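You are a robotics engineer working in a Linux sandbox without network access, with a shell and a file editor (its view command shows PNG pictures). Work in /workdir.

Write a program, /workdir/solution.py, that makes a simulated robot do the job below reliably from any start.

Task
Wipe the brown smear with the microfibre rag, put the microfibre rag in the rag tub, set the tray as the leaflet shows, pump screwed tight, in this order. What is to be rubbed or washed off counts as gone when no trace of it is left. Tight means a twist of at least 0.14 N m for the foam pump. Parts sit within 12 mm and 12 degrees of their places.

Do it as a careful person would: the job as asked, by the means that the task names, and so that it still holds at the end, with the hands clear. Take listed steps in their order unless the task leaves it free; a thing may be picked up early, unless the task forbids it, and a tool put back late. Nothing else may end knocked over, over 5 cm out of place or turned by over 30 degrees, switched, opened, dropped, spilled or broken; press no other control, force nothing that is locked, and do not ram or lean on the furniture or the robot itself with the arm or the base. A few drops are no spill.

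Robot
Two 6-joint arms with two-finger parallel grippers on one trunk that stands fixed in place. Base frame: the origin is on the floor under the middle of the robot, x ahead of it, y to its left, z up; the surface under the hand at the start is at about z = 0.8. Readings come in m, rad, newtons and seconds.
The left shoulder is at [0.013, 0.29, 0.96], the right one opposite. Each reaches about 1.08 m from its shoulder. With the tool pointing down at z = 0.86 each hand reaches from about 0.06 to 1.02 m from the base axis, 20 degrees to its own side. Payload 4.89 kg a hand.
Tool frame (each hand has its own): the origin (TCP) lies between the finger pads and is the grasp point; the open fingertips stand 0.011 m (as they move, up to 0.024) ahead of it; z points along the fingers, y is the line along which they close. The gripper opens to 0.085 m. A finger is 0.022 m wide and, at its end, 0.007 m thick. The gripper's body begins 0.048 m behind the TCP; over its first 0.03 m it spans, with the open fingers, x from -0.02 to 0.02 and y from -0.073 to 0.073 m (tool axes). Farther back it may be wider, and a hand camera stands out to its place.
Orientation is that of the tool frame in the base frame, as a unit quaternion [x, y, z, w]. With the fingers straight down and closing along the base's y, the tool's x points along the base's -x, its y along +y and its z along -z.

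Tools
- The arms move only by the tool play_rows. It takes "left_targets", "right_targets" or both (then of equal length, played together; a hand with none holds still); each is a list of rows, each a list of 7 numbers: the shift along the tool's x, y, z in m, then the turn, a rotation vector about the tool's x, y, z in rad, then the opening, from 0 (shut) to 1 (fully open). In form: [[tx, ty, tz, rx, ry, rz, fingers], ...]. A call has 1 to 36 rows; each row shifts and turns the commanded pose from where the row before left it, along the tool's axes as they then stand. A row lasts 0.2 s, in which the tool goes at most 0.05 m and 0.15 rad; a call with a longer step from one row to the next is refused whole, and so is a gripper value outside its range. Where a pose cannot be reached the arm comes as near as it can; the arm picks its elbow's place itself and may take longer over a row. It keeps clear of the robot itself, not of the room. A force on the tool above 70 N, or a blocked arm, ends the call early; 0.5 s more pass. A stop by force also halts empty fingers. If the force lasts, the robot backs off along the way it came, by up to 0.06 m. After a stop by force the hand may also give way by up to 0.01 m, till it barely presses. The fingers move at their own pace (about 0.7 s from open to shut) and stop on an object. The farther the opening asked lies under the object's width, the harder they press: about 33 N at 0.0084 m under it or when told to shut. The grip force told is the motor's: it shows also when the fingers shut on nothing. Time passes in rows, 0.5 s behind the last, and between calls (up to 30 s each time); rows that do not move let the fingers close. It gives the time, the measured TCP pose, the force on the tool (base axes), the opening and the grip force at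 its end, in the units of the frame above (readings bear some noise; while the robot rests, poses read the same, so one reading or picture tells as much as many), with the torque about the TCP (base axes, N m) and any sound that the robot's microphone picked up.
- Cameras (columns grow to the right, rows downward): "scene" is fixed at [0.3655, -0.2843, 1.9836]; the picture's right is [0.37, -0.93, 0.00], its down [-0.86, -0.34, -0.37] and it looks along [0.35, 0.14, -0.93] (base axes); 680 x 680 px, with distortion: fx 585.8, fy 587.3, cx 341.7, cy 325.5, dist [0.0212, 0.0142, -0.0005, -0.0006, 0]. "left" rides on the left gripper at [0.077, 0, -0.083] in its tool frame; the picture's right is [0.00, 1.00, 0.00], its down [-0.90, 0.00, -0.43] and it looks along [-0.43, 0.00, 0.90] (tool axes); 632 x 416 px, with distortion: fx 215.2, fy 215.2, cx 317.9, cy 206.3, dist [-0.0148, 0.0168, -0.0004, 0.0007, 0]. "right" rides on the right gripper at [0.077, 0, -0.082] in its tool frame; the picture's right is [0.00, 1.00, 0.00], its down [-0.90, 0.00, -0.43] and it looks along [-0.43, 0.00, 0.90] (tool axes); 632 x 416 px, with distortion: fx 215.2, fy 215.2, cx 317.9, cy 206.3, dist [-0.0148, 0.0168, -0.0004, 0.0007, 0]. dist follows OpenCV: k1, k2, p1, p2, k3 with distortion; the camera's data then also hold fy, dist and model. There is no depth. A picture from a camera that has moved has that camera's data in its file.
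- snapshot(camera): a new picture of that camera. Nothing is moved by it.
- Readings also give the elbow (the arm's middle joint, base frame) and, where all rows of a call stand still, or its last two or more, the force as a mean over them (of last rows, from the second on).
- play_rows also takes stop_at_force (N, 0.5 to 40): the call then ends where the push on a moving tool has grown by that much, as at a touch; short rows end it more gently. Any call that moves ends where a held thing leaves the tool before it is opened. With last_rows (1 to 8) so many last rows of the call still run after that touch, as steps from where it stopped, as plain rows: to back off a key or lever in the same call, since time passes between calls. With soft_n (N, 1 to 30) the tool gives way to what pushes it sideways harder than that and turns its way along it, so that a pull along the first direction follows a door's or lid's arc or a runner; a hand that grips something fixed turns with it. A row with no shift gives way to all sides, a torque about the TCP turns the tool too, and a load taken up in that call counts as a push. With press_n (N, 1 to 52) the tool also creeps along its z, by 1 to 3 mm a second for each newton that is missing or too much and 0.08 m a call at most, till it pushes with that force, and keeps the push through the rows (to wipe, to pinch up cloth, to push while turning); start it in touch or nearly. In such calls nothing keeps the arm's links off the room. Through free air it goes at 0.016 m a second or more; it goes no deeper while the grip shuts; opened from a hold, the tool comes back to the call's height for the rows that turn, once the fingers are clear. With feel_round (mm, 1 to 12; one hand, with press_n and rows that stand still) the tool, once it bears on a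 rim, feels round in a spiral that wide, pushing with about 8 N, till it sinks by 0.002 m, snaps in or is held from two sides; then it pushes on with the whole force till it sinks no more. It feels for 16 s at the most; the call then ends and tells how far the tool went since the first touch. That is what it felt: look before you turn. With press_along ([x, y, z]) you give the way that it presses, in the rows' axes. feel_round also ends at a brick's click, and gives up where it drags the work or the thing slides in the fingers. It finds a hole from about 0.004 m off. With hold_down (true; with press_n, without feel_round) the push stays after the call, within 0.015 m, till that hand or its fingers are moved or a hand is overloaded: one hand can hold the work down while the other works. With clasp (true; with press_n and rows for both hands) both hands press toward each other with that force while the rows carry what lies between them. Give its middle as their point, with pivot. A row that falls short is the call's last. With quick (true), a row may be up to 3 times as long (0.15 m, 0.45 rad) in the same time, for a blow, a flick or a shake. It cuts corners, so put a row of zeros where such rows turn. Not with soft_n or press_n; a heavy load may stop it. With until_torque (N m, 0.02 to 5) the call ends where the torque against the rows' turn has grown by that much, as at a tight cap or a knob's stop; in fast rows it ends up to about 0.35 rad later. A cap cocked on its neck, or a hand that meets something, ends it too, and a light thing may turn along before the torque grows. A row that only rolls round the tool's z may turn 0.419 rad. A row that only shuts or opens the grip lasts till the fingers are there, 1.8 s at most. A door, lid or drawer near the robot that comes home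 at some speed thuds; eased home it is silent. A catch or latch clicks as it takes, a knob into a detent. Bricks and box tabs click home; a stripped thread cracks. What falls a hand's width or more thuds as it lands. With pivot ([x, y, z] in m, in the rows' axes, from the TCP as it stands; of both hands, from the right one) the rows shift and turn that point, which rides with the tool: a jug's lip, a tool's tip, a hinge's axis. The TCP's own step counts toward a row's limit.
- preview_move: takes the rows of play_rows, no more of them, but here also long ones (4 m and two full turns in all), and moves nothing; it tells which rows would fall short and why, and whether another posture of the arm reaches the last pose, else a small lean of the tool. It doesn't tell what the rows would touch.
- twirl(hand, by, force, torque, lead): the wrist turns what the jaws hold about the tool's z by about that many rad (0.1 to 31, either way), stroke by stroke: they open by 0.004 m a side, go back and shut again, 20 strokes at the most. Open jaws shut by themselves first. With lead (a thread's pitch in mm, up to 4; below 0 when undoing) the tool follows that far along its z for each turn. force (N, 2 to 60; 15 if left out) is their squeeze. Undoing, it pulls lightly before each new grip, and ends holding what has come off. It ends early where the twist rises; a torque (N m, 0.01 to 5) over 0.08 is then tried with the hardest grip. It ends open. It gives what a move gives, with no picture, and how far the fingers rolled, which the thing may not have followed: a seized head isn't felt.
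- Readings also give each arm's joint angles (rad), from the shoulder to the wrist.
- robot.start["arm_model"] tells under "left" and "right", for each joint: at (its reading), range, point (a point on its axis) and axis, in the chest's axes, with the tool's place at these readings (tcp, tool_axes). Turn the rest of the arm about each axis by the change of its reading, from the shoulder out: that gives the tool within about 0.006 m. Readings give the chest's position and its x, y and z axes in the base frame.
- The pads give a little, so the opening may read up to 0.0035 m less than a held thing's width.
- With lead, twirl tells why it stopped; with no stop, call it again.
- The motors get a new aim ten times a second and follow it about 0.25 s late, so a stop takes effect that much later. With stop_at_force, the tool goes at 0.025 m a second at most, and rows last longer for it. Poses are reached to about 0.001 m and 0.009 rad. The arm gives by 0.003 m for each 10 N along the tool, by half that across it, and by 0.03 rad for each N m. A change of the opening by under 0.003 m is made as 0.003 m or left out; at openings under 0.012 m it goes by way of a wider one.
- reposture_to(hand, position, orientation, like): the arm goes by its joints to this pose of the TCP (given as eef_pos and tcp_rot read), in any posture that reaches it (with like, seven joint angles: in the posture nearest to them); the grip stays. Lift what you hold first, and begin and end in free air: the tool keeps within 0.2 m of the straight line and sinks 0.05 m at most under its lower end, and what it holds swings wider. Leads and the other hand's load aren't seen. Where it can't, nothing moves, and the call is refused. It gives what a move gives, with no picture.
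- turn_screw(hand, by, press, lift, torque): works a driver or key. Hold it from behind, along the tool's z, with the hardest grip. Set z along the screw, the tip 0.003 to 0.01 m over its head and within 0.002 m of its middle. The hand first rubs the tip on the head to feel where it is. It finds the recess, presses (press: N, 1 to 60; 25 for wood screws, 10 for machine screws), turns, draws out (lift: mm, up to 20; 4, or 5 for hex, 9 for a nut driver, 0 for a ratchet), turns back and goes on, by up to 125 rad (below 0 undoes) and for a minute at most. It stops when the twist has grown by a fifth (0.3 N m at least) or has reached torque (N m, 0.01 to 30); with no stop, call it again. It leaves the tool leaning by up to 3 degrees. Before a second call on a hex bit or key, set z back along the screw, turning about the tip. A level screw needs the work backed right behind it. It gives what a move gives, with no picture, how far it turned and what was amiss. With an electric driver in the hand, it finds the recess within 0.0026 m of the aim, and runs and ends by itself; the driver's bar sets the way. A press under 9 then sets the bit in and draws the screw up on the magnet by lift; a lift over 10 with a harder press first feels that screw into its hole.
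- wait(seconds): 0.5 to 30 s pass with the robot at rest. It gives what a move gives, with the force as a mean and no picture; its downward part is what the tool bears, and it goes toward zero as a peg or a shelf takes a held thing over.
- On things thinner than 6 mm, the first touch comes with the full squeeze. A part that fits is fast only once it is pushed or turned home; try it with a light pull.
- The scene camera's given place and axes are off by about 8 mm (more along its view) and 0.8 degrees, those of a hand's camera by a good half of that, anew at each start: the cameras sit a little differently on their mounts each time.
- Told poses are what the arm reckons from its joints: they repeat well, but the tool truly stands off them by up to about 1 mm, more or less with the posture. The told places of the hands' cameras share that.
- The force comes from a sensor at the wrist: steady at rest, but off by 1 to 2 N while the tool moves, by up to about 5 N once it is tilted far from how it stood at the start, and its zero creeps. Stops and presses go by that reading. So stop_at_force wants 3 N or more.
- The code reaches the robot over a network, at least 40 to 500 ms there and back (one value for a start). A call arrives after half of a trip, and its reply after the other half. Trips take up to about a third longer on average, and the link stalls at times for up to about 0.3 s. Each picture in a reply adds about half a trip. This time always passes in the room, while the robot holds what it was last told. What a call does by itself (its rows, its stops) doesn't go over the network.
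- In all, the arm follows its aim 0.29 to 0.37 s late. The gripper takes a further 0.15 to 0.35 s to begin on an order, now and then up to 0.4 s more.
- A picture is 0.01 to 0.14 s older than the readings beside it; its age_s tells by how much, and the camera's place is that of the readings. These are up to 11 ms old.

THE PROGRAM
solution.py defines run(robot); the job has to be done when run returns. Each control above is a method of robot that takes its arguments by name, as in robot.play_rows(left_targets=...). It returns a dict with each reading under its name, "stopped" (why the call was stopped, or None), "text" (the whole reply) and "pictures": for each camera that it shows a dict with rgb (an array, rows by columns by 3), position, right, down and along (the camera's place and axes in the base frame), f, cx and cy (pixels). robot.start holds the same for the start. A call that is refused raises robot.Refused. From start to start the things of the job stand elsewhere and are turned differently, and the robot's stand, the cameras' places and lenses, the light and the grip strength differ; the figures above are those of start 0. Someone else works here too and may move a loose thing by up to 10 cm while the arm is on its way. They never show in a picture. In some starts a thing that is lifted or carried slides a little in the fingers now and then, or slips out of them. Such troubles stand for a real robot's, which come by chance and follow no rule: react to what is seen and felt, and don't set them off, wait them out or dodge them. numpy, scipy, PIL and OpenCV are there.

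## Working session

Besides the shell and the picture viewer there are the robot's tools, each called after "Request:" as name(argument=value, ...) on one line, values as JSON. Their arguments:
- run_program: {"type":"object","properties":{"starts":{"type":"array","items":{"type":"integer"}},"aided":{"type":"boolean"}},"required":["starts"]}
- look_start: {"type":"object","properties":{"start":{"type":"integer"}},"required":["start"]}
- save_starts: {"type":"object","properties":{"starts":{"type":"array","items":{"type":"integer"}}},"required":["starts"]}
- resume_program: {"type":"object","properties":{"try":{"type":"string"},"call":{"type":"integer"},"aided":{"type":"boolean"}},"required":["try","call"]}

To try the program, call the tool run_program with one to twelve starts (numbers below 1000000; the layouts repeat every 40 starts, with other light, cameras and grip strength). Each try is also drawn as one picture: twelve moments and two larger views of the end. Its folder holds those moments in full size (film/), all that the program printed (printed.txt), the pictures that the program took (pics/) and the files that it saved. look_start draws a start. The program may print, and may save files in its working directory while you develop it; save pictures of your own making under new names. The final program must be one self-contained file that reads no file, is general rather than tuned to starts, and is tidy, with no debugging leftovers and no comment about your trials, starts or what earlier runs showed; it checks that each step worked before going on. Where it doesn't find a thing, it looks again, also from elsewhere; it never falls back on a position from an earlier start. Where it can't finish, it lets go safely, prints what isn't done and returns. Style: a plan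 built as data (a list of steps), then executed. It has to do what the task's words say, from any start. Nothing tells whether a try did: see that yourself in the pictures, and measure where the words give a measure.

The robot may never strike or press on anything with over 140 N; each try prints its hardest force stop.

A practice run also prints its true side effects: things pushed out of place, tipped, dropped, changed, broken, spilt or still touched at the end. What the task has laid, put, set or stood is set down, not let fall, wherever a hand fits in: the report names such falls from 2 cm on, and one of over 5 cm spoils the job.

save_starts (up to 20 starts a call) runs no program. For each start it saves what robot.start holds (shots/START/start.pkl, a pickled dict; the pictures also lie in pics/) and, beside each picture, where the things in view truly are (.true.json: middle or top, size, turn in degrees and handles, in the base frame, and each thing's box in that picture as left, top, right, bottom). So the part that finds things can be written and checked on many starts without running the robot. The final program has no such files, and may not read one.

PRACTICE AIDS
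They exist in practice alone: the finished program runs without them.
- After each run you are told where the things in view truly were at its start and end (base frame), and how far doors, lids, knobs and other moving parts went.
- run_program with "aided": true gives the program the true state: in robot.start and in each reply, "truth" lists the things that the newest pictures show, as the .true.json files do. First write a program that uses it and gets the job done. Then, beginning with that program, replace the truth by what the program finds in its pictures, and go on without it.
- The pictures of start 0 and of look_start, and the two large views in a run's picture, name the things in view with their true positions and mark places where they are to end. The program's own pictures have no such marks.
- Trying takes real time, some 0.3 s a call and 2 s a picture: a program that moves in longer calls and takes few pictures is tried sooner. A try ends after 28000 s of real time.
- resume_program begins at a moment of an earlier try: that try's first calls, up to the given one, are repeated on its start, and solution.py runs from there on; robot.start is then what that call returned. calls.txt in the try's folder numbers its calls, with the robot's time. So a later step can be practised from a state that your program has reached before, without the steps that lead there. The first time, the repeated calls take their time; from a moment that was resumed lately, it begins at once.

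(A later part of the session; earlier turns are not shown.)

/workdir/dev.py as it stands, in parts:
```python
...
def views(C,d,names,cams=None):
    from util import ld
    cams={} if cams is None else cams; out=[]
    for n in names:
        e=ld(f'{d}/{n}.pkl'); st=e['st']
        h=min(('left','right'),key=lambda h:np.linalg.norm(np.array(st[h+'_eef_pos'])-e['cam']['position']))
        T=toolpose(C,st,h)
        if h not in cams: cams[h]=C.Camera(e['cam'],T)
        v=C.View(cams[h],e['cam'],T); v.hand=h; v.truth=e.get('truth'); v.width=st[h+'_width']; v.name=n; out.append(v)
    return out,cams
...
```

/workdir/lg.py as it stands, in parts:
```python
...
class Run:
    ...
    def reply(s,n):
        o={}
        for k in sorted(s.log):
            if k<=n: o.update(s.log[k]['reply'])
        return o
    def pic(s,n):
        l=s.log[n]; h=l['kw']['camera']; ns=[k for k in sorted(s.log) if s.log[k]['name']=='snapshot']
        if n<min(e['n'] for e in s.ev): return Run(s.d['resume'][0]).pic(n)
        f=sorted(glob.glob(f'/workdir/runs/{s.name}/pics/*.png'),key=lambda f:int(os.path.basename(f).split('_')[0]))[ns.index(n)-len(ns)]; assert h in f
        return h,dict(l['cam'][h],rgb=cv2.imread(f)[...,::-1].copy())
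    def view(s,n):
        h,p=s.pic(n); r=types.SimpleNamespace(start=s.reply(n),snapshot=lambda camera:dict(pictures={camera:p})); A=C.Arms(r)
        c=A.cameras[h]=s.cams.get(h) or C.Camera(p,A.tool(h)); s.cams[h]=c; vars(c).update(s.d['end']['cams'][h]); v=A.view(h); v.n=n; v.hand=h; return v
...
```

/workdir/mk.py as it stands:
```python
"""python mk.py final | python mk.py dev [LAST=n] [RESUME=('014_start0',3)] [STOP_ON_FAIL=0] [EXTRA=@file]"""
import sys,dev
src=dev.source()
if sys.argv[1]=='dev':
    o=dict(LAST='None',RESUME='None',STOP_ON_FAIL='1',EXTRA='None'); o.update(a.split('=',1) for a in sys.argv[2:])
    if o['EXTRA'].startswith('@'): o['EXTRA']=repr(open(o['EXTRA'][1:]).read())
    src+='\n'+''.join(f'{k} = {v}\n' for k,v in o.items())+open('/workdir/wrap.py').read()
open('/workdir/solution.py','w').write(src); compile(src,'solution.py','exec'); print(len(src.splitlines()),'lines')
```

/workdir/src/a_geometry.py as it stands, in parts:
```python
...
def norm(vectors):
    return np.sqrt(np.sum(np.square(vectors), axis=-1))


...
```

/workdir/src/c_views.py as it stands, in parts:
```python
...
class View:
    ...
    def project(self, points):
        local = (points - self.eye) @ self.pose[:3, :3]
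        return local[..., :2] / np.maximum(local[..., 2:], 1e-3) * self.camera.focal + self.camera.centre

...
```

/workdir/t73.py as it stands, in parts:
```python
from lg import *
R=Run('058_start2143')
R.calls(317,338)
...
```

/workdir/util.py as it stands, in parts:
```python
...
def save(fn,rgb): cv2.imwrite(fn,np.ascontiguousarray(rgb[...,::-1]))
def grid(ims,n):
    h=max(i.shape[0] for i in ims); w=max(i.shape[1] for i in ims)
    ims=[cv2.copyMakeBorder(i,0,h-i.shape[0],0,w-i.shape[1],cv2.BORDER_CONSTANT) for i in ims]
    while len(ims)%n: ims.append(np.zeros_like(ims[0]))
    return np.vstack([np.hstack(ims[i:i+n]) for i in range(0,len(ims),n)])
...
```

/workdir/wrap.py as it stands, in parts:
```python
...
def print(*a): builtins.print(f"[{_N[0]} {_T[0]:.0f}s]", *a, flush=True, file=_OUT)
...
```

```bash
cd /workdir && cat runs/059_start2143/out.txt; ls runs/059_start2143 runs/059_start2143/film
```

```text
[319 789s] take blue miniature right cost 0.09 w 0.027 tilt 0 roll 1.4 to the block
[323 797s] setback (put the blue miniature in its place): the blue miniature was not gripped: stopped in row 14 (right hand): the force on the tool changed by as much as was asked; the commanded pose now lies on the row's line, as far along as the tool got
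[333 816s] take blue miniature right cost 0.70 w 0.027 tilt 0 roll 0.6 to the block
[345 839s] done: put the blue miniature in its place
[345 839s] NOT DONE [] real 61 cpu 5
runs/059_start2143:
calls.txt
film
film.png
log.pkl
out.txt
pics
printed.txt
solution.py

runs/059_start2143/film:
00_0s.png
01_31s.png
02_89s.png
03_117s.png
04_151s.png
05_192s.png
06_267s.png
07_339s.png
08_423s.png
09_526s.png
10_689s.png
11_840s.png
```

View /workdir/runs/059_start2143/film.png

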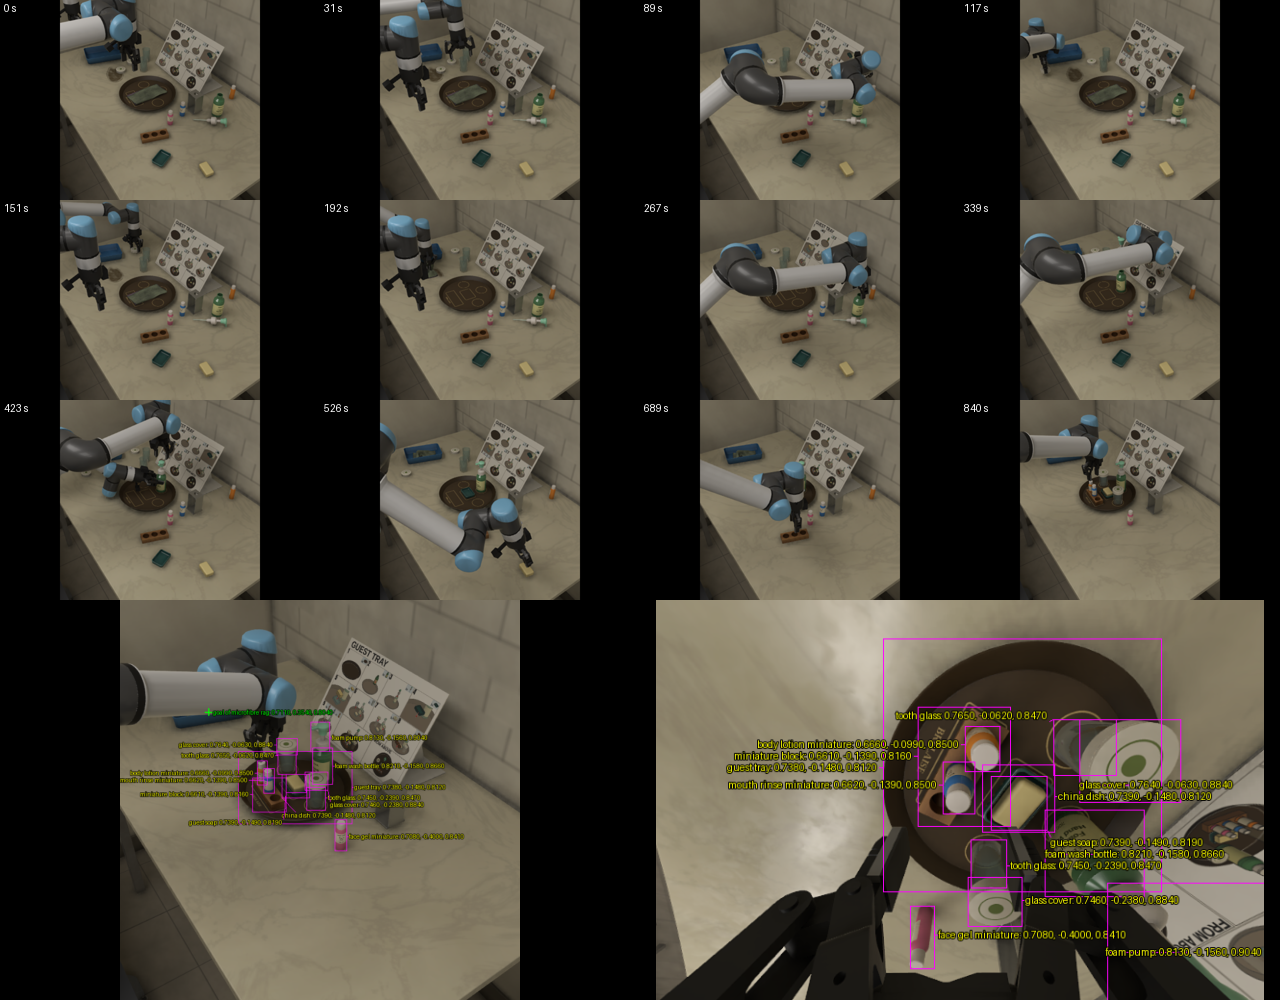

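```bash
cd /workdir && cat > t76.py <<'E'
from lg import *
R=Run('058_start2143')
sn=[m for m in sorted(R.log) if R.log[m]['name']=='snapshot']
print([n for n in sorted(R.log) if any('smear' in t['name'] for t in R.log[n]['reply'].get('truth') or [])])
P=np.array([.678,.135,.8]); out=[]
for n in sn:
    if n>260: break
    l=R.log[n]; c=l['cam'][l['kw']['camera']]
    d=P-np.array(c['position']); z=d@np.array(c['along'])
    if z<=0: continue
    u=c['cx']+c['f']*(d@np.array(c['right']))/z; v=c['cy']+c['f']*(d@np.array(c['down']))/z
    if 40<u<590 and 30<v<300 and np.linalg.norm(d)<.42:
        im=R.pic(n)[1]['rgb']; s=int(.09*c['f']/z)
        im=cv2.getRectSubPix(im,(2*s,2*s),(u,v)); im=cv2.resize(im,(300,300),interpolation=cv2.INTER_CUBIC); cv2.putText(im,str(n),(4,18),0,.6,(255,255,0),2); out.append(im)
save('v/a.png',grid(out[:12],4)); print(len(out))
for n in (0,62,80,81,470):
    print(n,[t for t in R.reply(n).get('truth') or [] if 'smear' in t['name']])
R=Run('059_start2143')
print([n for n in sorted(R.log) if n>315 and any('smear' in t['name'] for t in R.log[n]['reply'].get('truth') or [])])
E
OMP_NUM_THREADS=1 python t76.py
```

```text
[0, 1, 2, 3, 4, 5, 6, 7, 8, 9, 10, 11, 12, 13, 14, 15, 16, 17, 18, 19, 20, 21, 22, 23, 24, 25, 26, 27, 28, 29, 30, 31, 32, 33, 34, 35, 36, 37, 38, 39, 40, 41, 42, 43, 44, 45, 46, 47, 48, 49, 50, 51, 52, 53, 54, 55, 56, 57, 58, 59, 60, 61, 62, 63, 64, 65, 66, 67, 68, 69, 70, 71, 72, 73, 74, 75, 76, 77, 78, 79, 80, 81, 82, 83, 84, 85, 86, 87, 88, 89, 90, 91, 92, 93, 94, 95, 96, 97, 98, 99, 100, 101, 102, 103, 104, 105, 106, 107, 108, 109, 110, 111, 112, 113, 114, 115, 116, 117, 118, 119, 120, 121, 122, 123, 124, 125, 126, 127, 128, 129, 130, 131, 132, 133, 134, 135, 136, 137, 138, 139, 140, 141, 142, 143, 144, 145, 146, 147, 148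, 149, 150, 151, 152, 153, 154, 155, 156, 157, 158, 159, 160, 161, 162, 163, 164, 165, 166, 167, 168, 169, 170, 171, 172, 173, 174, 175, 176, 177, 178, 179, 180, 181, 182, 183, 184, 185, 186, 187, 188, 189, 190, 191, 192, 193, 194, 195, 196, 197, 198, 199, 200, 201, 202, 203, 204, 205, 206, 207, 208, 209, 210, 211, 212, 213, 214, 215, 216, 217, 218, 219, 220, 221, 222, 223, 224, 225, 226, 227, 228, 229, 230, 231, 232, 233, 234, 235, 236, 237, 238, 239, 240, 241, 242, 243, 244, 245, 246, 247, 248, 249, 250, 251, 252, 253, 254, 255, 256, 257, 258, 259, 260, 261, 262, 263, 264, 265, 266, 267, 268, 269, 270, 271, 272, 273, 274, 275, 276, 277, 278, 279, 280, 281, 282, 283, 284, 285, 286, 287, 288, 289, 290, 291, 292, 293, 294, 295, 296, 297, 298, 299, 300, 301, 302, 303, 304, 305, 306, 307, 308, 309, 310, 311, 312, 313, 314, 315, 316, 317, 318, 319, 320, 321, 322, 323, 324, 325, 326, 327, 328, 329, 330, 331, 332, 333, 334, 335, 336, 337, 338, 339, 340, 341, 342, 343, 344, 345, 346, 347, 348, 349, 350, 351, 352, 353, 354, 355, 356, 357, 358, 359, 360, 361, 362, 363, 364, 365, 366, 367, 368, 369, 370, 371, 372, 373, 374, 375, 376, 377, 378, 379, 380, 381, 382, 383, 384, 385, 386, 387, 388, 389, 390, 391, 392, 393, 394, 395, 396, 397, 398, 399, 400, 401, 402, 403, 404, 405, 406, 407, 408, 409, 410, 411, 412, 413, 414, 415, 416, 417, 418, 419, 420, 421, 422, 423, 424, 425, 426, 427, 428, 429, 430, 431, 432, 433, 434, 435, 436, 437, 438, 439, 440, 441, 442, 443, 444, 445, 446, 447, 448, 449, 450, 451, 452, 453, 454, 455, 456, 457, 458, 459, 460, 461, 462, 463, 464, 465, 466, 467, 468, 469, 470]
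14
0 [{'name': 'brown smear', 'centre': [0.678, 0.135, 0.8], 'size': [0.17, 0.105, 0.001], 'yaw': -90.0, 'tilt': 0, 'foot_top_z': [0.8, 0.801]}]
62 [{'name': 'brown smear', 'centre': [0.678, 0.135, 0.8], 'size': [0.17, 0.105, 0.001], 'yaw': -90.0, 'tilt': 0, 'foot_top_z': [0.8, 0.801]}]
80 [{'name': 'brown smear', 'centre': [0.678, 0.135, 0.8], 'size': [0.17, 0.105, 0.001], 'yaw': -90.0, 'tilt': 0, 'foot_top_z': [0.8, 0.801]}]
81 [{'name': 'brown smear', 'centre': [0.678, 0.135, 0.8], 'size': [0.17, 0.105, 0.001], 'yaw': -90.0, 'tilt': 0, 'foot_top_z': [0.8, 0.801]}]
470 [{'name': 'brown smear', 'centre': [0.678, 0.135, 0.8], 'size': [0.17, 0.105, 0.001], 'yaw': -90.0, 'tilt': 0, 'foot_top_z': [0.8, 0.801]}]
[316, 317, 318, 319, 320, 321, 322, 323, 324, 325, 326, 327, 328, 329, 330, 331, 332, 333, 334, 335, 336, 337, 338, 339, 340, 341, 342, 343, 344, 345]
```

View /workdir/v/a.png

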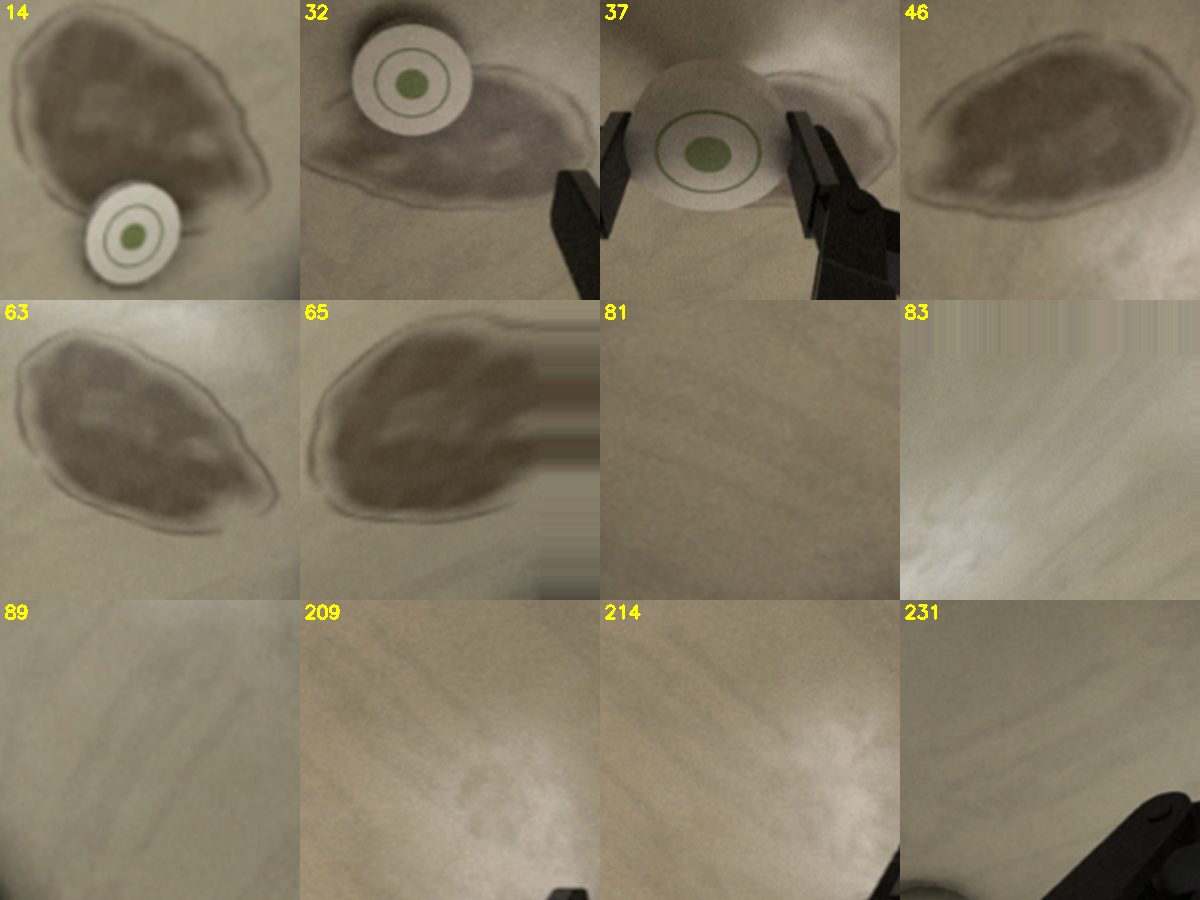

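```bash
cd /workdir && cat > t77.py <<'E'
from lg import *
for d in sorted(glob.glob('runs/05[78]*/log.pkl'))+sorted(glob.glob('runs/046*/log.pkl')):
    R=Run(d.split('/')[1]); n=max(R.log); tr=R.reply(n).get('truth') or []
    print(R.name,n,len(tr),any('smear' in t['name'] for t in tr), sorted({len(R.log[m]['reply'].get('truth') or []) for m in R.log}))
# top-down mosaics of the smear's place after wiping, contrast stretched
out=[]
for name,ns in (('058_start2143',(63,81,83,89,231)),):
    R=Run(name)
    for n in ns:
        v=R.view(n); g=np.stack(np.meshgrid(np.linspace(.14,-.14,400),np.linspace(.14,-.14,400),indexing='ij'),-1)+[.678,.135]
        px=v.project(np.concatenate([g,np.full((400,400,1),.8)],-1)).astype(np.float32)
        im=cv2.remap(R.pic(n)[1]['rgb'],px[...,0],px[...,1],cv2.INTER_CUBIC).astype(np.float32)
        if n>70: im=cv2.GaussianBlur(im,(0,0),1.5); im=128+700*(im/(cv2.GaussianBlur(im,(0,0),30)+1)-1)
        im=im.clip(0,255).astype(np.uint8); cv2.putText(im,str(n),(4,18),0,.6,(255,255,0),2); out.append(im)
save('v/a.png',grid(out,3))
E
OMP_NUM_THREADS=1 python t77.py
```

```text
057_start2123 424 16 True [16]
057_start2124 332 15 True [15, 16]
057_start2128 334 15 True [14, 15, 16]
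057_start2129 334 15 True [15, 16]
057_start2133 337 16 True [16]
057_start2136 327 16 True [16]
057_start2138 342 16 True [15, 16]
057_start2141 339 16 True [16]
058_start2123 364 16 True [16]
058_start2143 470 16 True [16]
058_start2146 355 16 True [16]
058_start2147 347 16 True [15, 16]
058_start2149 354 16 True [16]
058_start2152 353 16 True [16]
058_start2154 380 16 True [16]
058_start2155 364 16 True [16]
046_start1400 332 16 True [15, 16]
046_start1404 345 16 True [16]
046_start1405 342 16 True [15, 16]
046_start1407 326 15 True [15, 16]
046_start1409 392 16 True [16]
046_start1421 347 16 True [15, 16]
046_start1422 333 15 True [15, 16]
046_start1438 341 15 True [14, 15, 16]
```

View /workdir/v/a.png

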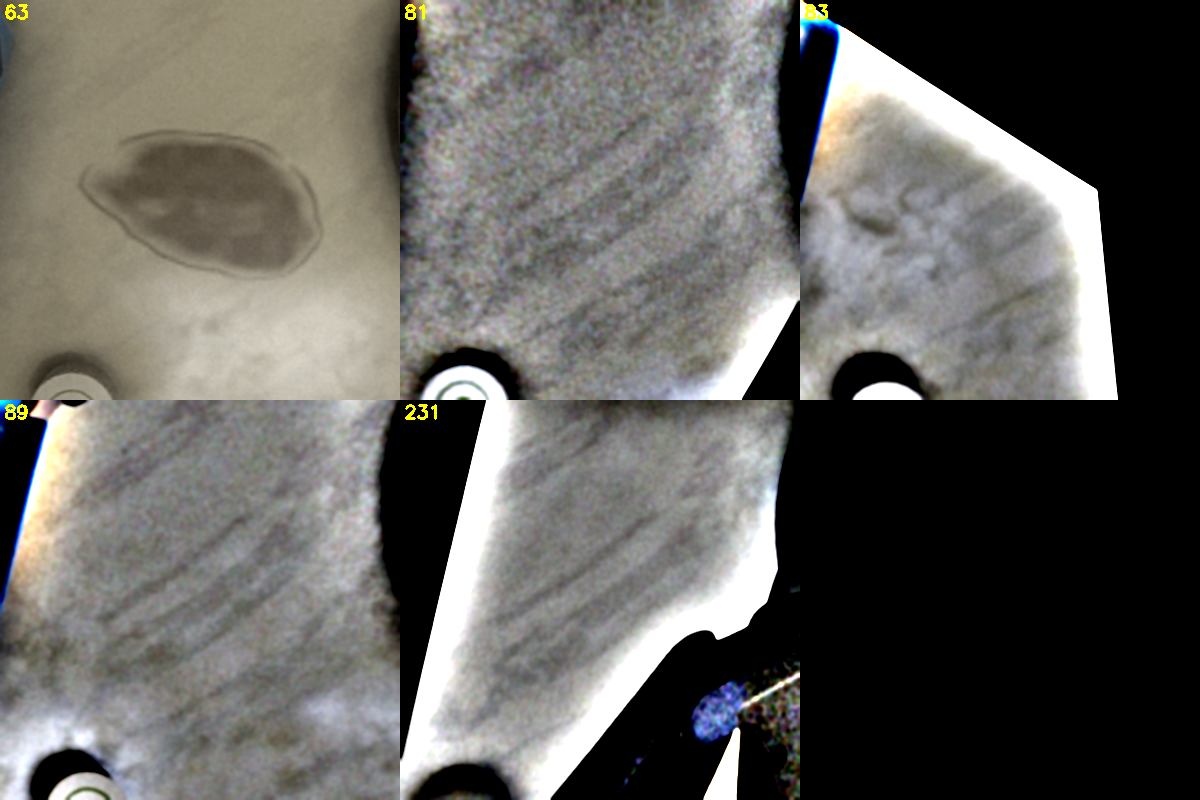

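```bash
cd /workdir && python mk.py final && python lint.py; cp solution.py final_060.py; cp -r src src_bak60; grep -n -i -E "truth|pickle|open\(|start ?[0-9]|debug|trial" solution.py; tail -30 solution.py
```

```text
2342 lines
unused def run
long 0 120
    Step("stand the bottle on the tray", Job.stand_bottle),
    Step("put the pump in the bottle", Job.insert_pump),
    Step("screw the pump tight", Job.screw_pump),
    *(Step(f"put the {name} in its place", Job.seat, (name,)) for name in LOOSE_PARTS),
    Step("check the tray", Job.check_tray),
    Step("clear the hands", Job.park),
]
TRIES = 6


def carry_out(job, step):
    """Try a step till it is done. Says whether it is."""
    for _ in range(TRIES):
        try:
            job.let_go()
            step.action(job, *step.arguments)
            print(f"done: {step.purpose}")
            return True
        except (Setback, job.arms.robot.Refused, ValueError, LookupError, cv2.error) as setback:
            print(f"setback ({step.purpose}): {setback}")
    return False


def run(robot):
    job, undone = Job(robot), []
    for step in PLAN:
        if (PLAN[0] in undone and step is not PLAN[-1]) or not carry_out(job, step):
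            undone.append(step)
    for step in undone:
        print(f"NOT DONE: {step.purpose}")
```

Request:
run_program(starts=[2160,2161,2162,2163,2164,2165,2166,2167], aided=false)

```text
start 2160: the program ran to its end; ended at 778 s after 335 calls; force stops 0; side effects: none; picture: runs/060_start2160/film.png
truly, at the start (base frame, m): microfibre rag middle [0.696, -0.151, 0.807], its own corners [[0.589, -0.116, 0.805], [0.586, -0.128, 0.808], [0.782, -0.091, 0.807], [0.786, -0.089, 0.805]], 53% lying open; brown smear middle [0.678, 0.135, 0.8], turned -90.0 degrees; tub top [0.733, 0.368, 0.804], turned -75.0 degrees; guest tray middle [0.7, -0.151, 0.812], turned -89.0 degrees; foam wash bottle middle [0.959, -0.454, 0.862], turned -127.0 degrees; miniature block middle [0.699, -0.393, 0.812], turned -114.0 degrees; body lotion miniature middle [1.042, -0.546, 0.841], turned -170.0 degrees; mouth rinse miniature middle [0.891, -0.455, 0.841], turned 96.0 degrees; face gel miniature middle [0.521, -0.405, 0.841], turned 45.0 degrees; tooth glass middle [0.884, 0.131, 0.843], turned -58.0 degrees; glass cover middle [0.793, 0.135, 0.808], turned -66.0 degrees; tooth glass middle [0.99, 0.126, 0.843], turned 9.0 degrees; glass cover middle [0.687, 0.145, 0.808], turned -147.0 degrees; china dish middle [0.696, -0.541, 0.808], turned 92.0 degrees; guest soap middle [0.724, -0.677, 0.811], turned 68.0 degrees; foam pump middle [0.802, -0.525, 0.811], turned -30.0 degrees
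truly, at the end (base frame, m): microfibre rag middle [0.723, 0.372, 0.818], its own corners [[0.707, 0.391, 0.805], [0.677, 0.373, 0.805], [0.728, 0.435, 0.805], [0.717, 0.421, 0.806]], 27% lying open; tub top [0.733, 0.368, 0.804], turned -75.0 degrees; guest tray middle [0.7, -0.151, 0.812], turned -89.0 degrees; foam wash bottle middle [0.785, -0.147, 0.866], turned -89.0 degrees; miniature block middle [0.622, -0.152, 0.816], turned -89.0 degrees; body lotion miniature middle [0.621, -0.112, 0.85], turned -88.0 degrees; mouth rinse miniature middle [0.622, -0.153, 0.85], turned -91.0 degrees; face gel miniature middle [0.623, -0.193, 0.85], turned -88.0 degrees; tooth glass middle [0.718, -0.24, 0.847], turned -90.0 degrees; glass cover middle [0.718, -0.241, 0.884], turned -115.0 degrees; tooth glass middle [0.715, -0.062, 0.847], turned -13.0 degrees; glass cover middle [0.716, -0.062, 0.884], turned 174.0 degrees; china dish middle [0.7, -0.151, 0.812], turned 92.0 degrees; guest soap middle [0.699, -0.151, 0.819], turned 93.0 degrees; foam pump middle [0.777, -0.147, 0.904], turned -90.0 degrees
done: find the things
done: clear the smear
done: wipe the smear
done: put the rag in the tub
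done: leave the tub in its place
done: leave the tray in its place
done: stand the bottle on the tray
done: put the pump in the bottle
the pump is tight after 9.4 rad, under a twist of 0.38 N m
done: screw the pump tight
done: put the bottle in its place
done: put the dish in its place
done: put the soap in its place
done: put the right glass in its place
done: put the left glass in its place
done: put the right cover in its place
done: put the left cover in its place
done: put the block in its place
done: put the orange miniature in its place
done: put the blue miniature in its place
done: put the pink miniature in its place
done: check the tray
done: clear the hands

start 2161: the program ran to its end; ended at 773 s after 351 calls; force stops 0; side effects: none; picture: runs/060_start2161/film.png
truly, at the start (base frame, m): microfibre rag middle [0.664, -0.097, 0.807], its own corners [[0.558, -0.059, 0.805], [0.555, -0.071, 0.808], [0.752, -0.039, 0.807], [0.756, -0.037, 0.805]], 53% lying open; brown smear middle [0.578, 0.185, 0.8], turned -90.0 degrees; tub top [0.729, 0.362, 0.804], turned -89.0 degrees; guest tray middle [0.668, -0.097, 0.812], turned -90.0 degrees; foam wash bottle middle [0.785, -0.438, 0.862], turned 43.0 degrees; miniature block middle [0.589, -0.347, 0.812], turned 84.0 degrees; body lotion miniature middle [0.593, -0.47, 0.841], turned -34.0 degrees; mouth rinse miniature middle [0.615, -0.558, 0.841], turned -105.0 degrees; face gel miniature middle [0.459, -0.364, 0.841], turned 70.0 degrees; tooth glass middle [0.738, 0.109, 0.843], turned -78.0 degrees; glass cover middle [0.586, 0.151, 0.808], turned -25.0 degrees; tooth glass middle [0.687, 0.196, 0.843], turned 169.0 degrees; glass cover middle [0.916, 0.2, 0.808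], turned -31.0 degrees; china dish middle [0.638, -0.655, 0.808], turned -125.0 degrees; guest soap middle [0.789, -0.586, 0.811], turned -134.0 degrees; foam pump middle [0.918, -0.502, 0.811], turned 82.0 degrees
truly, at the end (base frame, m): microfibre rag middle [0.729, 0.368, 0.814], its own corners [[0.679, 0.4, 0.805], [0.666, 0.393, 0.805], [0.771, 0.432, 0.805], [0.754, 0.41, 0.806]], 38% lying open; tub top [0.73, 0.366, 0.804], turned -91.0 degrees; guest tray middle [0.668, -0.097, 0.812], turned -90.0 degrees; foam wash bottle middle [0.753, -0.099, 0.866], turned -91.0 degrees; miniature block middle [0.59, -0.098, 0.816], turned 90.0 degrees; body lotion miniature middle [0.589, -0.059, 0.85], turned -88.0 degrees; mouth rinse miniature middle [0.59, -0.099, 0.85], turned -90.0 degrees; face gel miniature middle [0.59, -0.139, 0.85], turned -90.0 degrees; tooth glass middle [0.687, -0.187, 0.847], turned -99.0 degrees; glass cover middle [0.687, -0.188, 0.884], turned -32.0 degrees; tooth glass middle [0.687, -0.009, 0.847], turned 174.0 degrees; glass cover middle [0.687, -0.009, 0.884], turned -53.0 degrees; china dish middle [0.668, -0.097, 0.812], turned -89.0 degrees; guest soap middle [0.668, -0.096, 0.819], turned -88.0 degrees; foam pump middle [0.745, -0.099, 0.904], turned -90.0 degrees
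done: find the things
done: clear the smear
done: wipe the smear
done: put the rag in the tub
done: leave the tub in its place
done: leave the tray in its place
done: stand the bottle on the tray
done: put the pump in the bottle
the pump is tight after 9.5 rad, under a twist of 0.53 N m
done: screw the pump tight
done: put the bottle in its place
done: put the dish in its place
done: put the soap in its place
done: put the right glass in its place
done: put the left glass in its place
done: put the right cover in its place
done: put the left cover in its place
done: put the block in its place
done: put the orange miniature in its place
done: put the blue miniature in its place
done: put the pink miniature in its place
done: check the tray
done: clear the hands

start 2162: the program ran to its end; ended at 751 s after 348 calls; force stops 0; side effects: none; picture: runs/060_start2162/film.png
truly, at the start (base frame, m): microfibre rag middle [0.609, -0.137, 0.807], its own corners [[0.506, -0.094, 0.805], [0.502, -0.106, 0.808], [0.7, -0.083, 0.807], [0.704, -0.081, 0.805]], 54% lying open; brown smear middle [0.628, 0.185, 0.8], turned -90.0 degrees; tub top [0.65, 0.436, 0.804], turned -58.0 degrees; guest tray middle [0.613, -0.137, 0.812], turned -93.0 degrees; foam wash bottle middle [0.829, -0.518, 0.862], turned -109.0 degrees; miniature block middle [0.529, -0.404, 0.812], turned 138.0 degrees; body lotion miniature middle [0.679, -0.619, 0.841], turned 40.0 degrees; mouth rinse miniature middle [0.897, -0.574, 0.841], turned -127.0 degrees; face gel miniature middle [0.446, -0.502, 0.841], turned -28.0 degrees; tooth glass middle [0.863, 0.17, 0.843], turned -21.0 degrees; glass cover middle [0.642, 0.154, 0.808], turned 104.0 degrees; tooth glass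 middle [0.846, 0.282, 0.843], turned -173.0 degrees; glass cover middle [0.699, 0.243, 0.808], turned -5.0 degrees; china dish middle [0.74, -0.493, 0.808], turned 93.0 degrees; guest soap middle [0.888, -0.422, 0.811], turned -54.0 degrees; foam pump middle [0.758, -0.493, 0.819], turned -25.0 degrees
truly, at the end (base frame, m): microfibre rag middle [0.657, 0.448, 0.816], its own corners [[0.581, 0.449, 0.805], [0.586, 0.437, 0.814], [0.666, 0.523, 0.807], [0.661, 0.522, 0.806]], 31% lying open; guest tray middle [0.613, -0.137, 0.812], turned -93.0 degrees; foam wash bottle middle [0.698, -0.141, 0.866], turned -94.0 degrees; miniature block middle [0.535, -0.133, 0.816], turned 87.0 degrees; body lotion miniature middle [0.537, -0.093, 0.85], turned -94.0 degrees; mouth rinse miniature middle [0.535, -0.132, 0.85], turned -94.0 degrees; face gel miniature middle [0.533, -0.173, 0.85], turned -93.0 degrees; tooth glass middle [0.627, -0.227, 0.847], turned -49.0 degrees; glass cover middle [0.635, -0.049, 0.884], turned 84.0 degrees; tooth glass middle [0.636, -0.049, 0.847], turned 153.0 degrees; glass cover middle [0.627, -0.228, 0.884], turned -45.0 degrees; china dish middle [0.614, -0.136, 0.812], turned 87.0 degrees; guest soap middle [0.615, -0.135, 0.819], turned -93.0 degrees; foam pump middle [0.69, -0.141, 0.904], turned -95.0 degrees
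done: find the things
done: clear the smear
done: wipe the smear
done: put the rag in the tub
done: leave the tub in its place
done: leave the tray in its place
done: stand the bottle on the tray
done: put the pump in the bottle
the pump is tight after 9.5 rad, under a twist of 0.54 N m
done: screw the pump tight
done: put the bottle in its place
done: put the dish in its place
done: put the soap in its place
done: put the right glass in its place
done: put the left glass in its place
done: put the right cover in its place
done: put the left cover in its place
done: put the block in its place
done: put the orange miniature in its place
done: put the blue miniature in its place
done: put the pink miniature in its place
done: check the tray
done: clear the hands

start 2163: the program ran to its end; ended at 830 s after 390 calls; force stops 0; side effects: none; picture: runs/060_start2163/film.png
truly, at the start (base frame, m): microfibre rag middle [0.631, 0.087, 0.807], its own corners [[0.536, 0.146, 0.805], [0.53, 0.135, 0.808], [0.729, 0.125, 0.807], [0.733, 0.126, 0.805]], 53% lying open; brown smear middle [0.678, 0.285, 0.8], turned -90.0 degrees; tub top [0.724, 0.477, 0.804], turned -89.0 degrees; guest tray middle [0.635, 0.086, 0.812], turned -102.0 degrees; foam wash bottle middle [0.7, -0.457, 0.862], turned -80.0 degrees; miniature block middle [0.614, -0.232, 0.812], turned 7.0 degrees; body lotion miniature middle [0.774, -0.169, 0.841], turned 100.0 degrees; mouth rinse miniature middle [0.684, -0.368, 0.841], turned -101.0 degrees; face gel miniature middle [0.967, -0.333, 0.841], turned -12.0 degrees; tooth glass middle [1.037, 0.301, 0.843], turned 113.0 degrees; glass cover middle [0.813, 0.324, 0.808], turned 8.0 degrees; tooth glass middle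 [0.909, 0.321, 0.843], turned -77.0 degrees; glass cover middle [0.878, 0.129, 0.808], turned -83.0 degrees; china dish middle [0.468, -0.346, 0.808], turned 116.0 degrees; guest soap middle [0.9, -0.443, 0.811], turned -115.0 degrees; foam pump middle [0.799, -0.322, 0.817], turned 176.0 degrees
truly, at the end (base frame, m): microfibre rag middle [0.721, 0.474, 0.818], its own corners [[0.726, 0.427, 0.805], [0.758, 0.415, 0.805], [0.637, 0.444, 0.805], [0.664, 0.442, 0.806]], 30% lying open; tub top [0.724, 0.481, 0.804], turned -90.0 degrees; guest tray middle [0.633, 0.083, 0.812], turned -101.0 degrees; foam wash bottle middle [0.716, 0.067, 0.866], turned -102.0 degrees; miniature block middle [0.555, 0.099, 0.816], turned 79.0 degrees; body lotion miniature middle [0.563, 0.138, 0.85], turned -101.0 degrees; mouth rinse miniature middle [0.556, 0.099, 0.85], turned -103.0 degrees; face gel miniature middle [0.548, 0.06, 0.85], turned -99.0 degrees; tooth glass middle [0.632, -0.007, 0.847], turned 83.0 degrees; glass cover middle [0.632, -0.008, 0.884], turned -21.0 degrees; tooth glass middle [0.667, 0.164, 0.847], turned -89.0 degrees; glass cover middle [0.666, 0.164, 0.884], turned -88.0 degrees; china dish middle [0.634, 0.083, 0.812], turned -101.0 degrees; guest soap middle [0.636, 0.082, 0.819], turned -102.0 degrees; foam pump middle [0.708, 0.068, 0.904], turned -102.0 degrees
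done: find the things
done: clear the smear
done: wipe the smear
done: put the rag in the tub
done: leave the tub in its place
done: leave the tray in its place
done: stand the bottle on the tray
done: put the pump in the bottle
the pump is tight after 9.5 rad, under a twist of 0.42 N m
done: screw the pump tight
done: put the bottle in its place
setback (put the dish in its place): the dish has slipped out of the fingers
the dish is 0.096 m from where it was
setback (put the dish in its place): the dish was not gripped: stopped in row 14 (right hand): the force on the tool changed by as much as was asked; the commanded pose now lies on the row's line, as far along as the tool got
the dish is 0.065 m from where it was
done: put the dish in its place
the soap has caught 0.011 m above its place
the soap has caught 0.011 m above its place
done: put the soap in its place
done: put the right glass in its place
done: put the left glass in its place
done: put the right cover in its place
done: put the left cover in its place
done: put the block in its place
done: put the orange miniature in its place
done: put the blue miniature in its place
done: put the pink miniature in its place
done: check the tray
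done: clear the hands

start 2164: the program ran to its end; ended at 763 s after 326 calls; force stops 0; side effects: none; picture: runs/060_start2164/film.png
truly, at the start (base frame, m): microfibre rag middle [0.64, -0.086, 0.807], its own corners [[0.537, -0.043, 0.805], [0.533, -0.055, 0.808], [0.731, -0.033, 0.807], [0.735, -0.031, 0.805]], 53% lying open; brown smear middle [0.578, 0.185, 0.8], turned -90.0 degrees; tub top [0.64, 0.397, 0.804], turned -92.0 degrees; guest tray middle [0.644, -0.087, 0.812], turned -93.0 degrees; foam wash bottle middle [0.667, -0.492, 0.862], turned 81.0 degrees; miniature block middle [0.396, -0.418, 0.812], turned -16.0 degrees; body lotion miniature middle [0.871, -0.495, 0.841], turned -75.0 degrees; mouth rinse miniature middle [0.562, -0.569, 0.841], turned -107.0 degrees; face gel miniature middle [0.889, -0.329, 0.841], turned -83.0 degrees; tooth glass middle [0.756, 0.159, 0.843], turned 94.0 degrees; glass cover middle [0.644, 0.155, 0.808], turned 146.0 degrees; tooth glass middle [0.934, 0.204, 0.843], turned -78.0 degrees; glass cover middle [0.63, 0.255, 0.808], turned -179.0 degrees; china dish middle [0.418, -0.549, 0.808], turned -29.0 degrees; guest soap middle [0.627, -0.285, 0.811], turned -7.0 degrees; foam pump middle [0.666, -0.361, 0.811], turned -122.0 degrees
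truly, at the end (base frame, m): microfibre rag middle [0.637, 0.395, 0.818], its own corners [[0.663, 0.33, 0.805], [0.672, 0.339, 0.808], [0.557, 0.376, 0.805], [0.576, 0.369, 0.806]], 27% lying open; guest tray middle [0.644, -0.087, 0.812], turned -93.0 degrees; foam wash bottle middle [0.728, -0.089, 0.866], turned -93.0 degrees; miniature block middle [0.566, -0.085, 0.816], turned 87.0 degrees; body lotion miniature middle [0.568, -0.045, 0.85], turned -93.0 degrees; mouth rinse miniature middle [0.566, -0.086, 0.85], turned -91.0 degrees; face gel miniature middle [0.564, -0.124, 0.85], turned -94.0 degrees; tooth glass middle [0.658, -0.177, 0.847], turned 66.0 degrees; glass cover middle [0.657, -0.177, 0.884], turned 129.0 degrees; tooth glass middle [0.666, 0.002, 0.847], turned -93.0 degrees; glass cover middle [0.666, 0.003, 0.884], turned -173.0 degrees; china dish middle [0.644, -0.086, 0.812], turned 87.0 degrees; guest soap middle [0.645, -0.086, 0.819], turned 86.0 degrees; foam pump middle [0.72, -0.088, 0.904], turned -92.0 degrees
done: find the things
done: clear the smear
done: wipe the smear
done: put the rag in the tub
done: leave the tub in its place
done: leave the tray in its place
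done: stand the bottle on the tray
done: put the pump in the bottle
the pump is tight after 9.4 rad, under a twist of 0.27 N m
done: screw the pump tight
done: put the bottle in its place
done: put the dish in its place
done: put the soap in its place
done: put the right glass in its place
done: put the left glass in its place
done: put the right cover in its place
done: put the left cover in its place
done: put the block in its place
done: put the orange miniature in its place
done: put the blue miniature in its place
done: put the pink miniature in its place
done: check the tray
done: clear the hands

start 2165: the program ran to its end; ended at 712 s after 344 calls; force stops 0; side effects: none; picture: runs/060_start2165/film.png
truly, at the start (base frame, m): microfibre rag middle [0.552, -0.109, 0.807], its own corners [[0.445, -0.075, 0.805], [0.442, -0.088, 0.808], [0.637, -0.047, 0.807], [0.641, -0.045, 0.805]], 53% lying open; brown smear middle [0.578, 0.185, 0.8], turned -90.0 degrees; tub top [0.742, 0.39, 0.804], turned -98.0 degrees; guest tray middle [0.556, -0.109, 0.812], turned -88.0 degrees; foam wash bottle middle [0.926, -0.409, 0.862], turned 95.0 degrees; miniature block middle [0.479, -0.411, 0.812], turned -97.0 degrees; body lotion miniature middle [0.645, -0.505, 0.841], turned -68.0 degrees; mouth rinse miniature middle [0.756, -0.447, 0.841], turned -99.0 degrees; face gel miniature middle [0.759, -0.544, 0.841], turned 140.0 degrees; tooth glass middle [0.794, 0.123, 0.843], turned -15.0 degrees; glass cover middle [0.559, 0.149, 0.808], turned -16.0 degrees; tooth glass middle [0.858, 0.229, 0.843], turned -53.0 degrees; glass cover middle [0.677, 0.138, 0.808], turned 136.0 degrees; china dish middle [0.608, -0.335, 0.808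], turned 137.0 degrees; guest soap middle [0.912, -0.54, 0.811], turned -58.0 degrees; foam pump middle [0.631, -0.564, 0.811], turned -91.0 degrees
truly, at the end (base frame, m): microfibre rag middle [0.744, 0.396, 0.816], its own corners [[0.715, 0.433, 0.805], [0.7, 0.428, 0.805], [0.789, 0.45, 0.805], [0.785, 0.434, 0.805]], 35% lying open; tub top [0.742, 0.39, 0.804], turned -98.0 degrees; guest tray middle [0.556, -0.109, 0.812], turned -88.0 degrees; foam wash bottle middle [0.639, -0.103, 0.866], turned -88.0 degrees; miniature block middle [0.478, -0.114, 0.816], turned -88.0 degrees; body lotion miniature middle [0.476, -0.074, 0.85], turned -87.0 degrees; mouth rinse miniature middle [0.478, -0.115, 0.85], turned -90.0 degrees; face gel miniature middle [0.479, -0.154, 0.85], turned -87.0 degrees; tooth glass middle [0.577, -0.198, 0.847], turned -47.0 degrees; glass cover middle [0.57, -0.019, 0.884], turned -35.0 degrees; tooth glass middle [0.571, -0.019, 0.847], turned -77.0 degrees; glass cover middle [0.576, -0.198, 0.884], turned 96.0 degrees; china dish middle [0.556, -0.108, 0.812], turned 92.0 degrees; guest soap middle [0.556, -0.109, 0.819], turned -87.0 degrees; foam pump middle [0.631, -0.104, 0.904], turned -86.0 degrees
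done: find the things
done: clear the smear
done: wipe the smear
done: put the rag in the tub
done: leave the tub in its place
done: leave the tray in its place
done: stand the bottle on the tray
the pump has caught 0.012 m above its place
the pump has caught 0.012 m above its place
done: put the pump in the bottle
the pump is tight after 9.5 rad, under a twist of 0.39 N m
done: screw the pump tight
done: put the bottle in its place
done: put the dish in its place
done: put the soap in its place
done: put the right glass in its place
done: put the left glass in its place
done: put the right cover in its place
done: put the left cover in its place
done: put the block in its place
done: put the orange miniature in its place
done: put the blue miniature in its place
done: put the pink miniature in its place
done: check the tray
done: clear the hands

start 2166: the program ran to its end; ended at 805 s after 365 calls; force stops 0; side effects: none; picture: runs/060_start2166/film.png
truly, at the start (base frame, m): microfibre rag middle [0.806, -0.016, 0.807], its own corners [[0.696, 0.009, 0.805], [0.695, -0.004, 0.808], [0.886, 0.052, 0.807], [0.89, 0.054, 0.805]], 54% lying open; brown smear middle [0.728, 0.285, 0.8], turned -90.0 degrees; tub top [0.826, 0.439, 0.804], turned -95.0 degrees; guest tray middle [0.81, -0.016, 0.812], turned -83.0 degrees; foam wash bottle middle [0.556, -0.281, 0.862], turned -28.0 degrees; miniature block middle [0.712, -0.501, 0.812], turned -170.0 degrees; body lotion miniature middle [1.084, -0.3, 0.841], turned -23.0 degrees; mouth rinse miniature middle [0.69, -0.236, 0.841], turned -77.0 degrees; face gel miniature middle [0.825, -0.239, 0.841], turned -70.0 degrees; tooth glass middle [0.934, 0.262, 0.843], turned -96.0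 degrees; glass cover middle [0.856, 0.213, 0.808], turned -97.0 degrees; tooth glass middle [1.016, 0.389, 0.843], turned 23.0 degrees; glass cover middle [0.754, 0.249, 0.808], turned 56.0 degrees; china dish middle [0.834, -0.524, 0.808], turned 100.0 degrees; guest soap middle [0.972, -0.396, 0.811], turned -163.0 degrees; foam pump middle [0.748, -0.341, 0.811], turned -43.0 degrees
truly, at the end (base frame, m): microfibre rag middle [0.832, 0.425, 0.812], its own corners [[0.843, 0.377, 0.805], [0.882, 0.363, 0.805], [0.769, 0.407, 0.807], [0.764, 0.41, 0.805]], 37% lying open; tub top [0.827, 0.44, 0.804], turned -99.0 degrees; guest tray middle [0.81, -0.016, 0.812], turned -83.0 degrees; foam wash bottle middle [0.895, -0.006, 0.866], turned -84.0 degrees; miniature block middle [0.733, -0.025, 0.816], turned -83.0 degrees; body lotion miniature middle [0.728, 0.016, 0.85], turned -83.0 degrees; mouth rinse miniature middle [0.733, -0.026, 0.85], turned -83.0 degrees; face gel miniature middle [0.738, -0.065, 0.85], turned -84.0 degrees; tooth glass middle [0.837, -0.102, 0.847], turned -124.0 degrees; glass cover middle [0.837, -0.103, 0.884], turned -131.0 degrees; tooth glass middle [0.815, 0.075, 0.847], turned -9.0 degrees; glass cover middle [0.815, 0.075, 0.884], turned 64.0 degrees; china dish middle [0.81, -0.016, 0.812], turned 97.0 degrees; guest soap middle [0.812, -0.016, 0.819], turned -84.0 degrees; foam pump middle [0.887, -0.006, 0.904], turned -85.0 degrees
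done: find the things
done: clear the smear
done: wipe the smear
done: put the rag in the tub
done: leave the tub in its place
done: leave the tray in its place
done: stand the bottle on the tray
done: put the pump in the bottle
the pump is tight after 9.5 rad, under a twist of 0.59 N m
done: screw the pump tight
done: put the bottle in its place
done: put the dish in its place
done: put the soap in its place
done: put the right glass in its place
done: put the left glass in its place
done: put the right cover in its place
done: put the left cover in its place
done: put the block in its place
done: put the orange miniature in its place
done: put the blue miniature in its place
done: put the pink miniature in its place
done: check the tray
done: clear the hands

start 2167: the program ran to its end; ended at 858 s after 359 calls; force stops 0; side effects: none; picture: runs/060_start2167/film.png
truly, at the start (base frame, m): microfibre rag middle [0.579, 0.014, 0.807], its own corners [[0.474, 0.054, 0.805], [0.471, 0.042, 0.808], [0.668, 0.07, 0.807], [0.672, 0.072, 0.805]], 53% lying open; brown smear middle [0.578, 0.285, 0.8], turned -90.0 degrees; tub top [0.64, 0.533, 0.804], turned -78.0 degrees; guest tray middle [0.583, 0.014, 0.812], turned -91.0 degrees; foam wash bottle middle [0.785, -0.407, 0.862], turned 97.0 degrees; miniature block middle [0.59, -0.402, 0.812], turned 82.0 degrees; body lotion miniature middle [0.588, -0.257, 0.841], turned 47.0 degrees; mouth rinse miniature middle [0.439, -0.265, 0.841], turned -111.0 degrees; face gel miniature middle [0.515, -0.198, 0.841], turned 177.0 degrees; tooth glass middle [0.779, 0.251, 0.843], turned 174.0 degrees; glass cover middle [0.658, 0.245, 0.808], turned -67.0 degrees; tooth glass middle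 [0.721, 0.362, 0.843], turned 6.0 degrees; glass cover middle [0.56, 0.345, 0.808], turned 61.0 degrees; china dish middle [0.366, -0.323, 0.808], turned 82.0 degrees; guest soap middle [0.879, -0.469, 0.811], turned -115.0 degrees; foam pump middle [0.704, -0.386, 0.811], turned 126.0 degrees
truly, at the end (base frame, m): microfibre rag middle [0.64, 0.527, 0.816], its own corners [[0.668, 0.481, 0.805], [0.675, 0.491, 0.805], [0.601, 0.468, 0.807], [0.6, 0.466, 0.805]], 31% lying open; tub top [0.64, 0.533, 0.804], turned -78.0 degrees; guest tray middle [0.583, 0.014, 0.812], turned -91.0 degrees; foam wash bottle middle [0.67, 0.009, 0.866], turned -92.0 degrees; miniature block middle [0.505, 0.014, 0.816], turned 89.0 degrees; body lotion miniature middle [0.506, 0.054, 0.85], turned -95.0 degrees; mouth rinse miniature middle [0.506, 0.013, 0.85], turned -89.0 degrees; face gel miniature middle [0.504, -0.027, 0.85], turned -92.0 degrees; tooth glass middle [0.604, 0.102, 0.847], turned 159.0 degrees; glass cover middle [0.599, -0.076, 0.884], turned -84.0 degrees; tooth glass middle [0.599, -0.076, 0.847], turned -40.0 degrees; glass cover middle [0.603, 0.101, 0.884], turned 51.0 degrees; china dish middle [0.366, -0.323, 0.808], turned 82.0 degrees; guest soap middle [0.879, -0.469, 0.811], turned -115.0 degrees; foam pump middle [0.663, 0.009, 0.904], turned -88.0 degrees
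done: find the things
done: clear the smear
done: wipe the smear
done: put the rag in the tub
done: leave the tub in its place
done: leave the tray in its place
done: stand the bottle on the tray
setback (put the pump in the bottle): the pump has slipped out of the fingers
done: put the pump in the bottle
the pump is tight after 9.4 rad, under a twist of 0.57 N m
done: screw the pump tight
done: put the bottle in its place
setback (put the dish in its place): the left hand did not get where it should (None)
setback (put the dish in its place): the left hand did not get where it should (None)
setback (put the dish in its place): the left hand did not get where it should (None)
setback (put the dish in its place): the left hand did not get where it should (None)
setback (put the dish in its place): the left hand did not get where it should (None)
setback (put the dish in its place): the left hand did not get where it should (None)
setback (put the soap in its place): the left hand did not get where it should (None)
setback (put the soap in its place): the left hand did not get where it should (None)
setback (put the soap in its place): the left hand did not get where it should (None)
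setback (put the soap in its place): the left hand did not get where it should (None)
setback (put the soap in its place): the left hand did not get where it should (None)
setback (put the soap in its place): the left hand did not get where it should (None)
done: put the right glass in its place
done: put the left glass in its place
done: put the right cover in its place
done: put the left cover in its place
done: put the block in its place
done: put the orange miniature in its place
done: put the blue miniature in its place
done: put the pink miniature in its place
setback (check the tray): there is no way to bring the dish to its place
setback (check the tray): there is no way to bring the dish to its place
setback (check the tray): there is no way to bring the dish to its place
setback (check the tray): there is no way to bring the dish to its place
setback (check the tray): there is no way to bring the dish to its place
setback (check the tray): there is no way to bring the dish to its place
done: clear the hands
NOT DONE: put the dish in its place
NOT DONE: put the soap in its place
NOT DONE: check the tray
```

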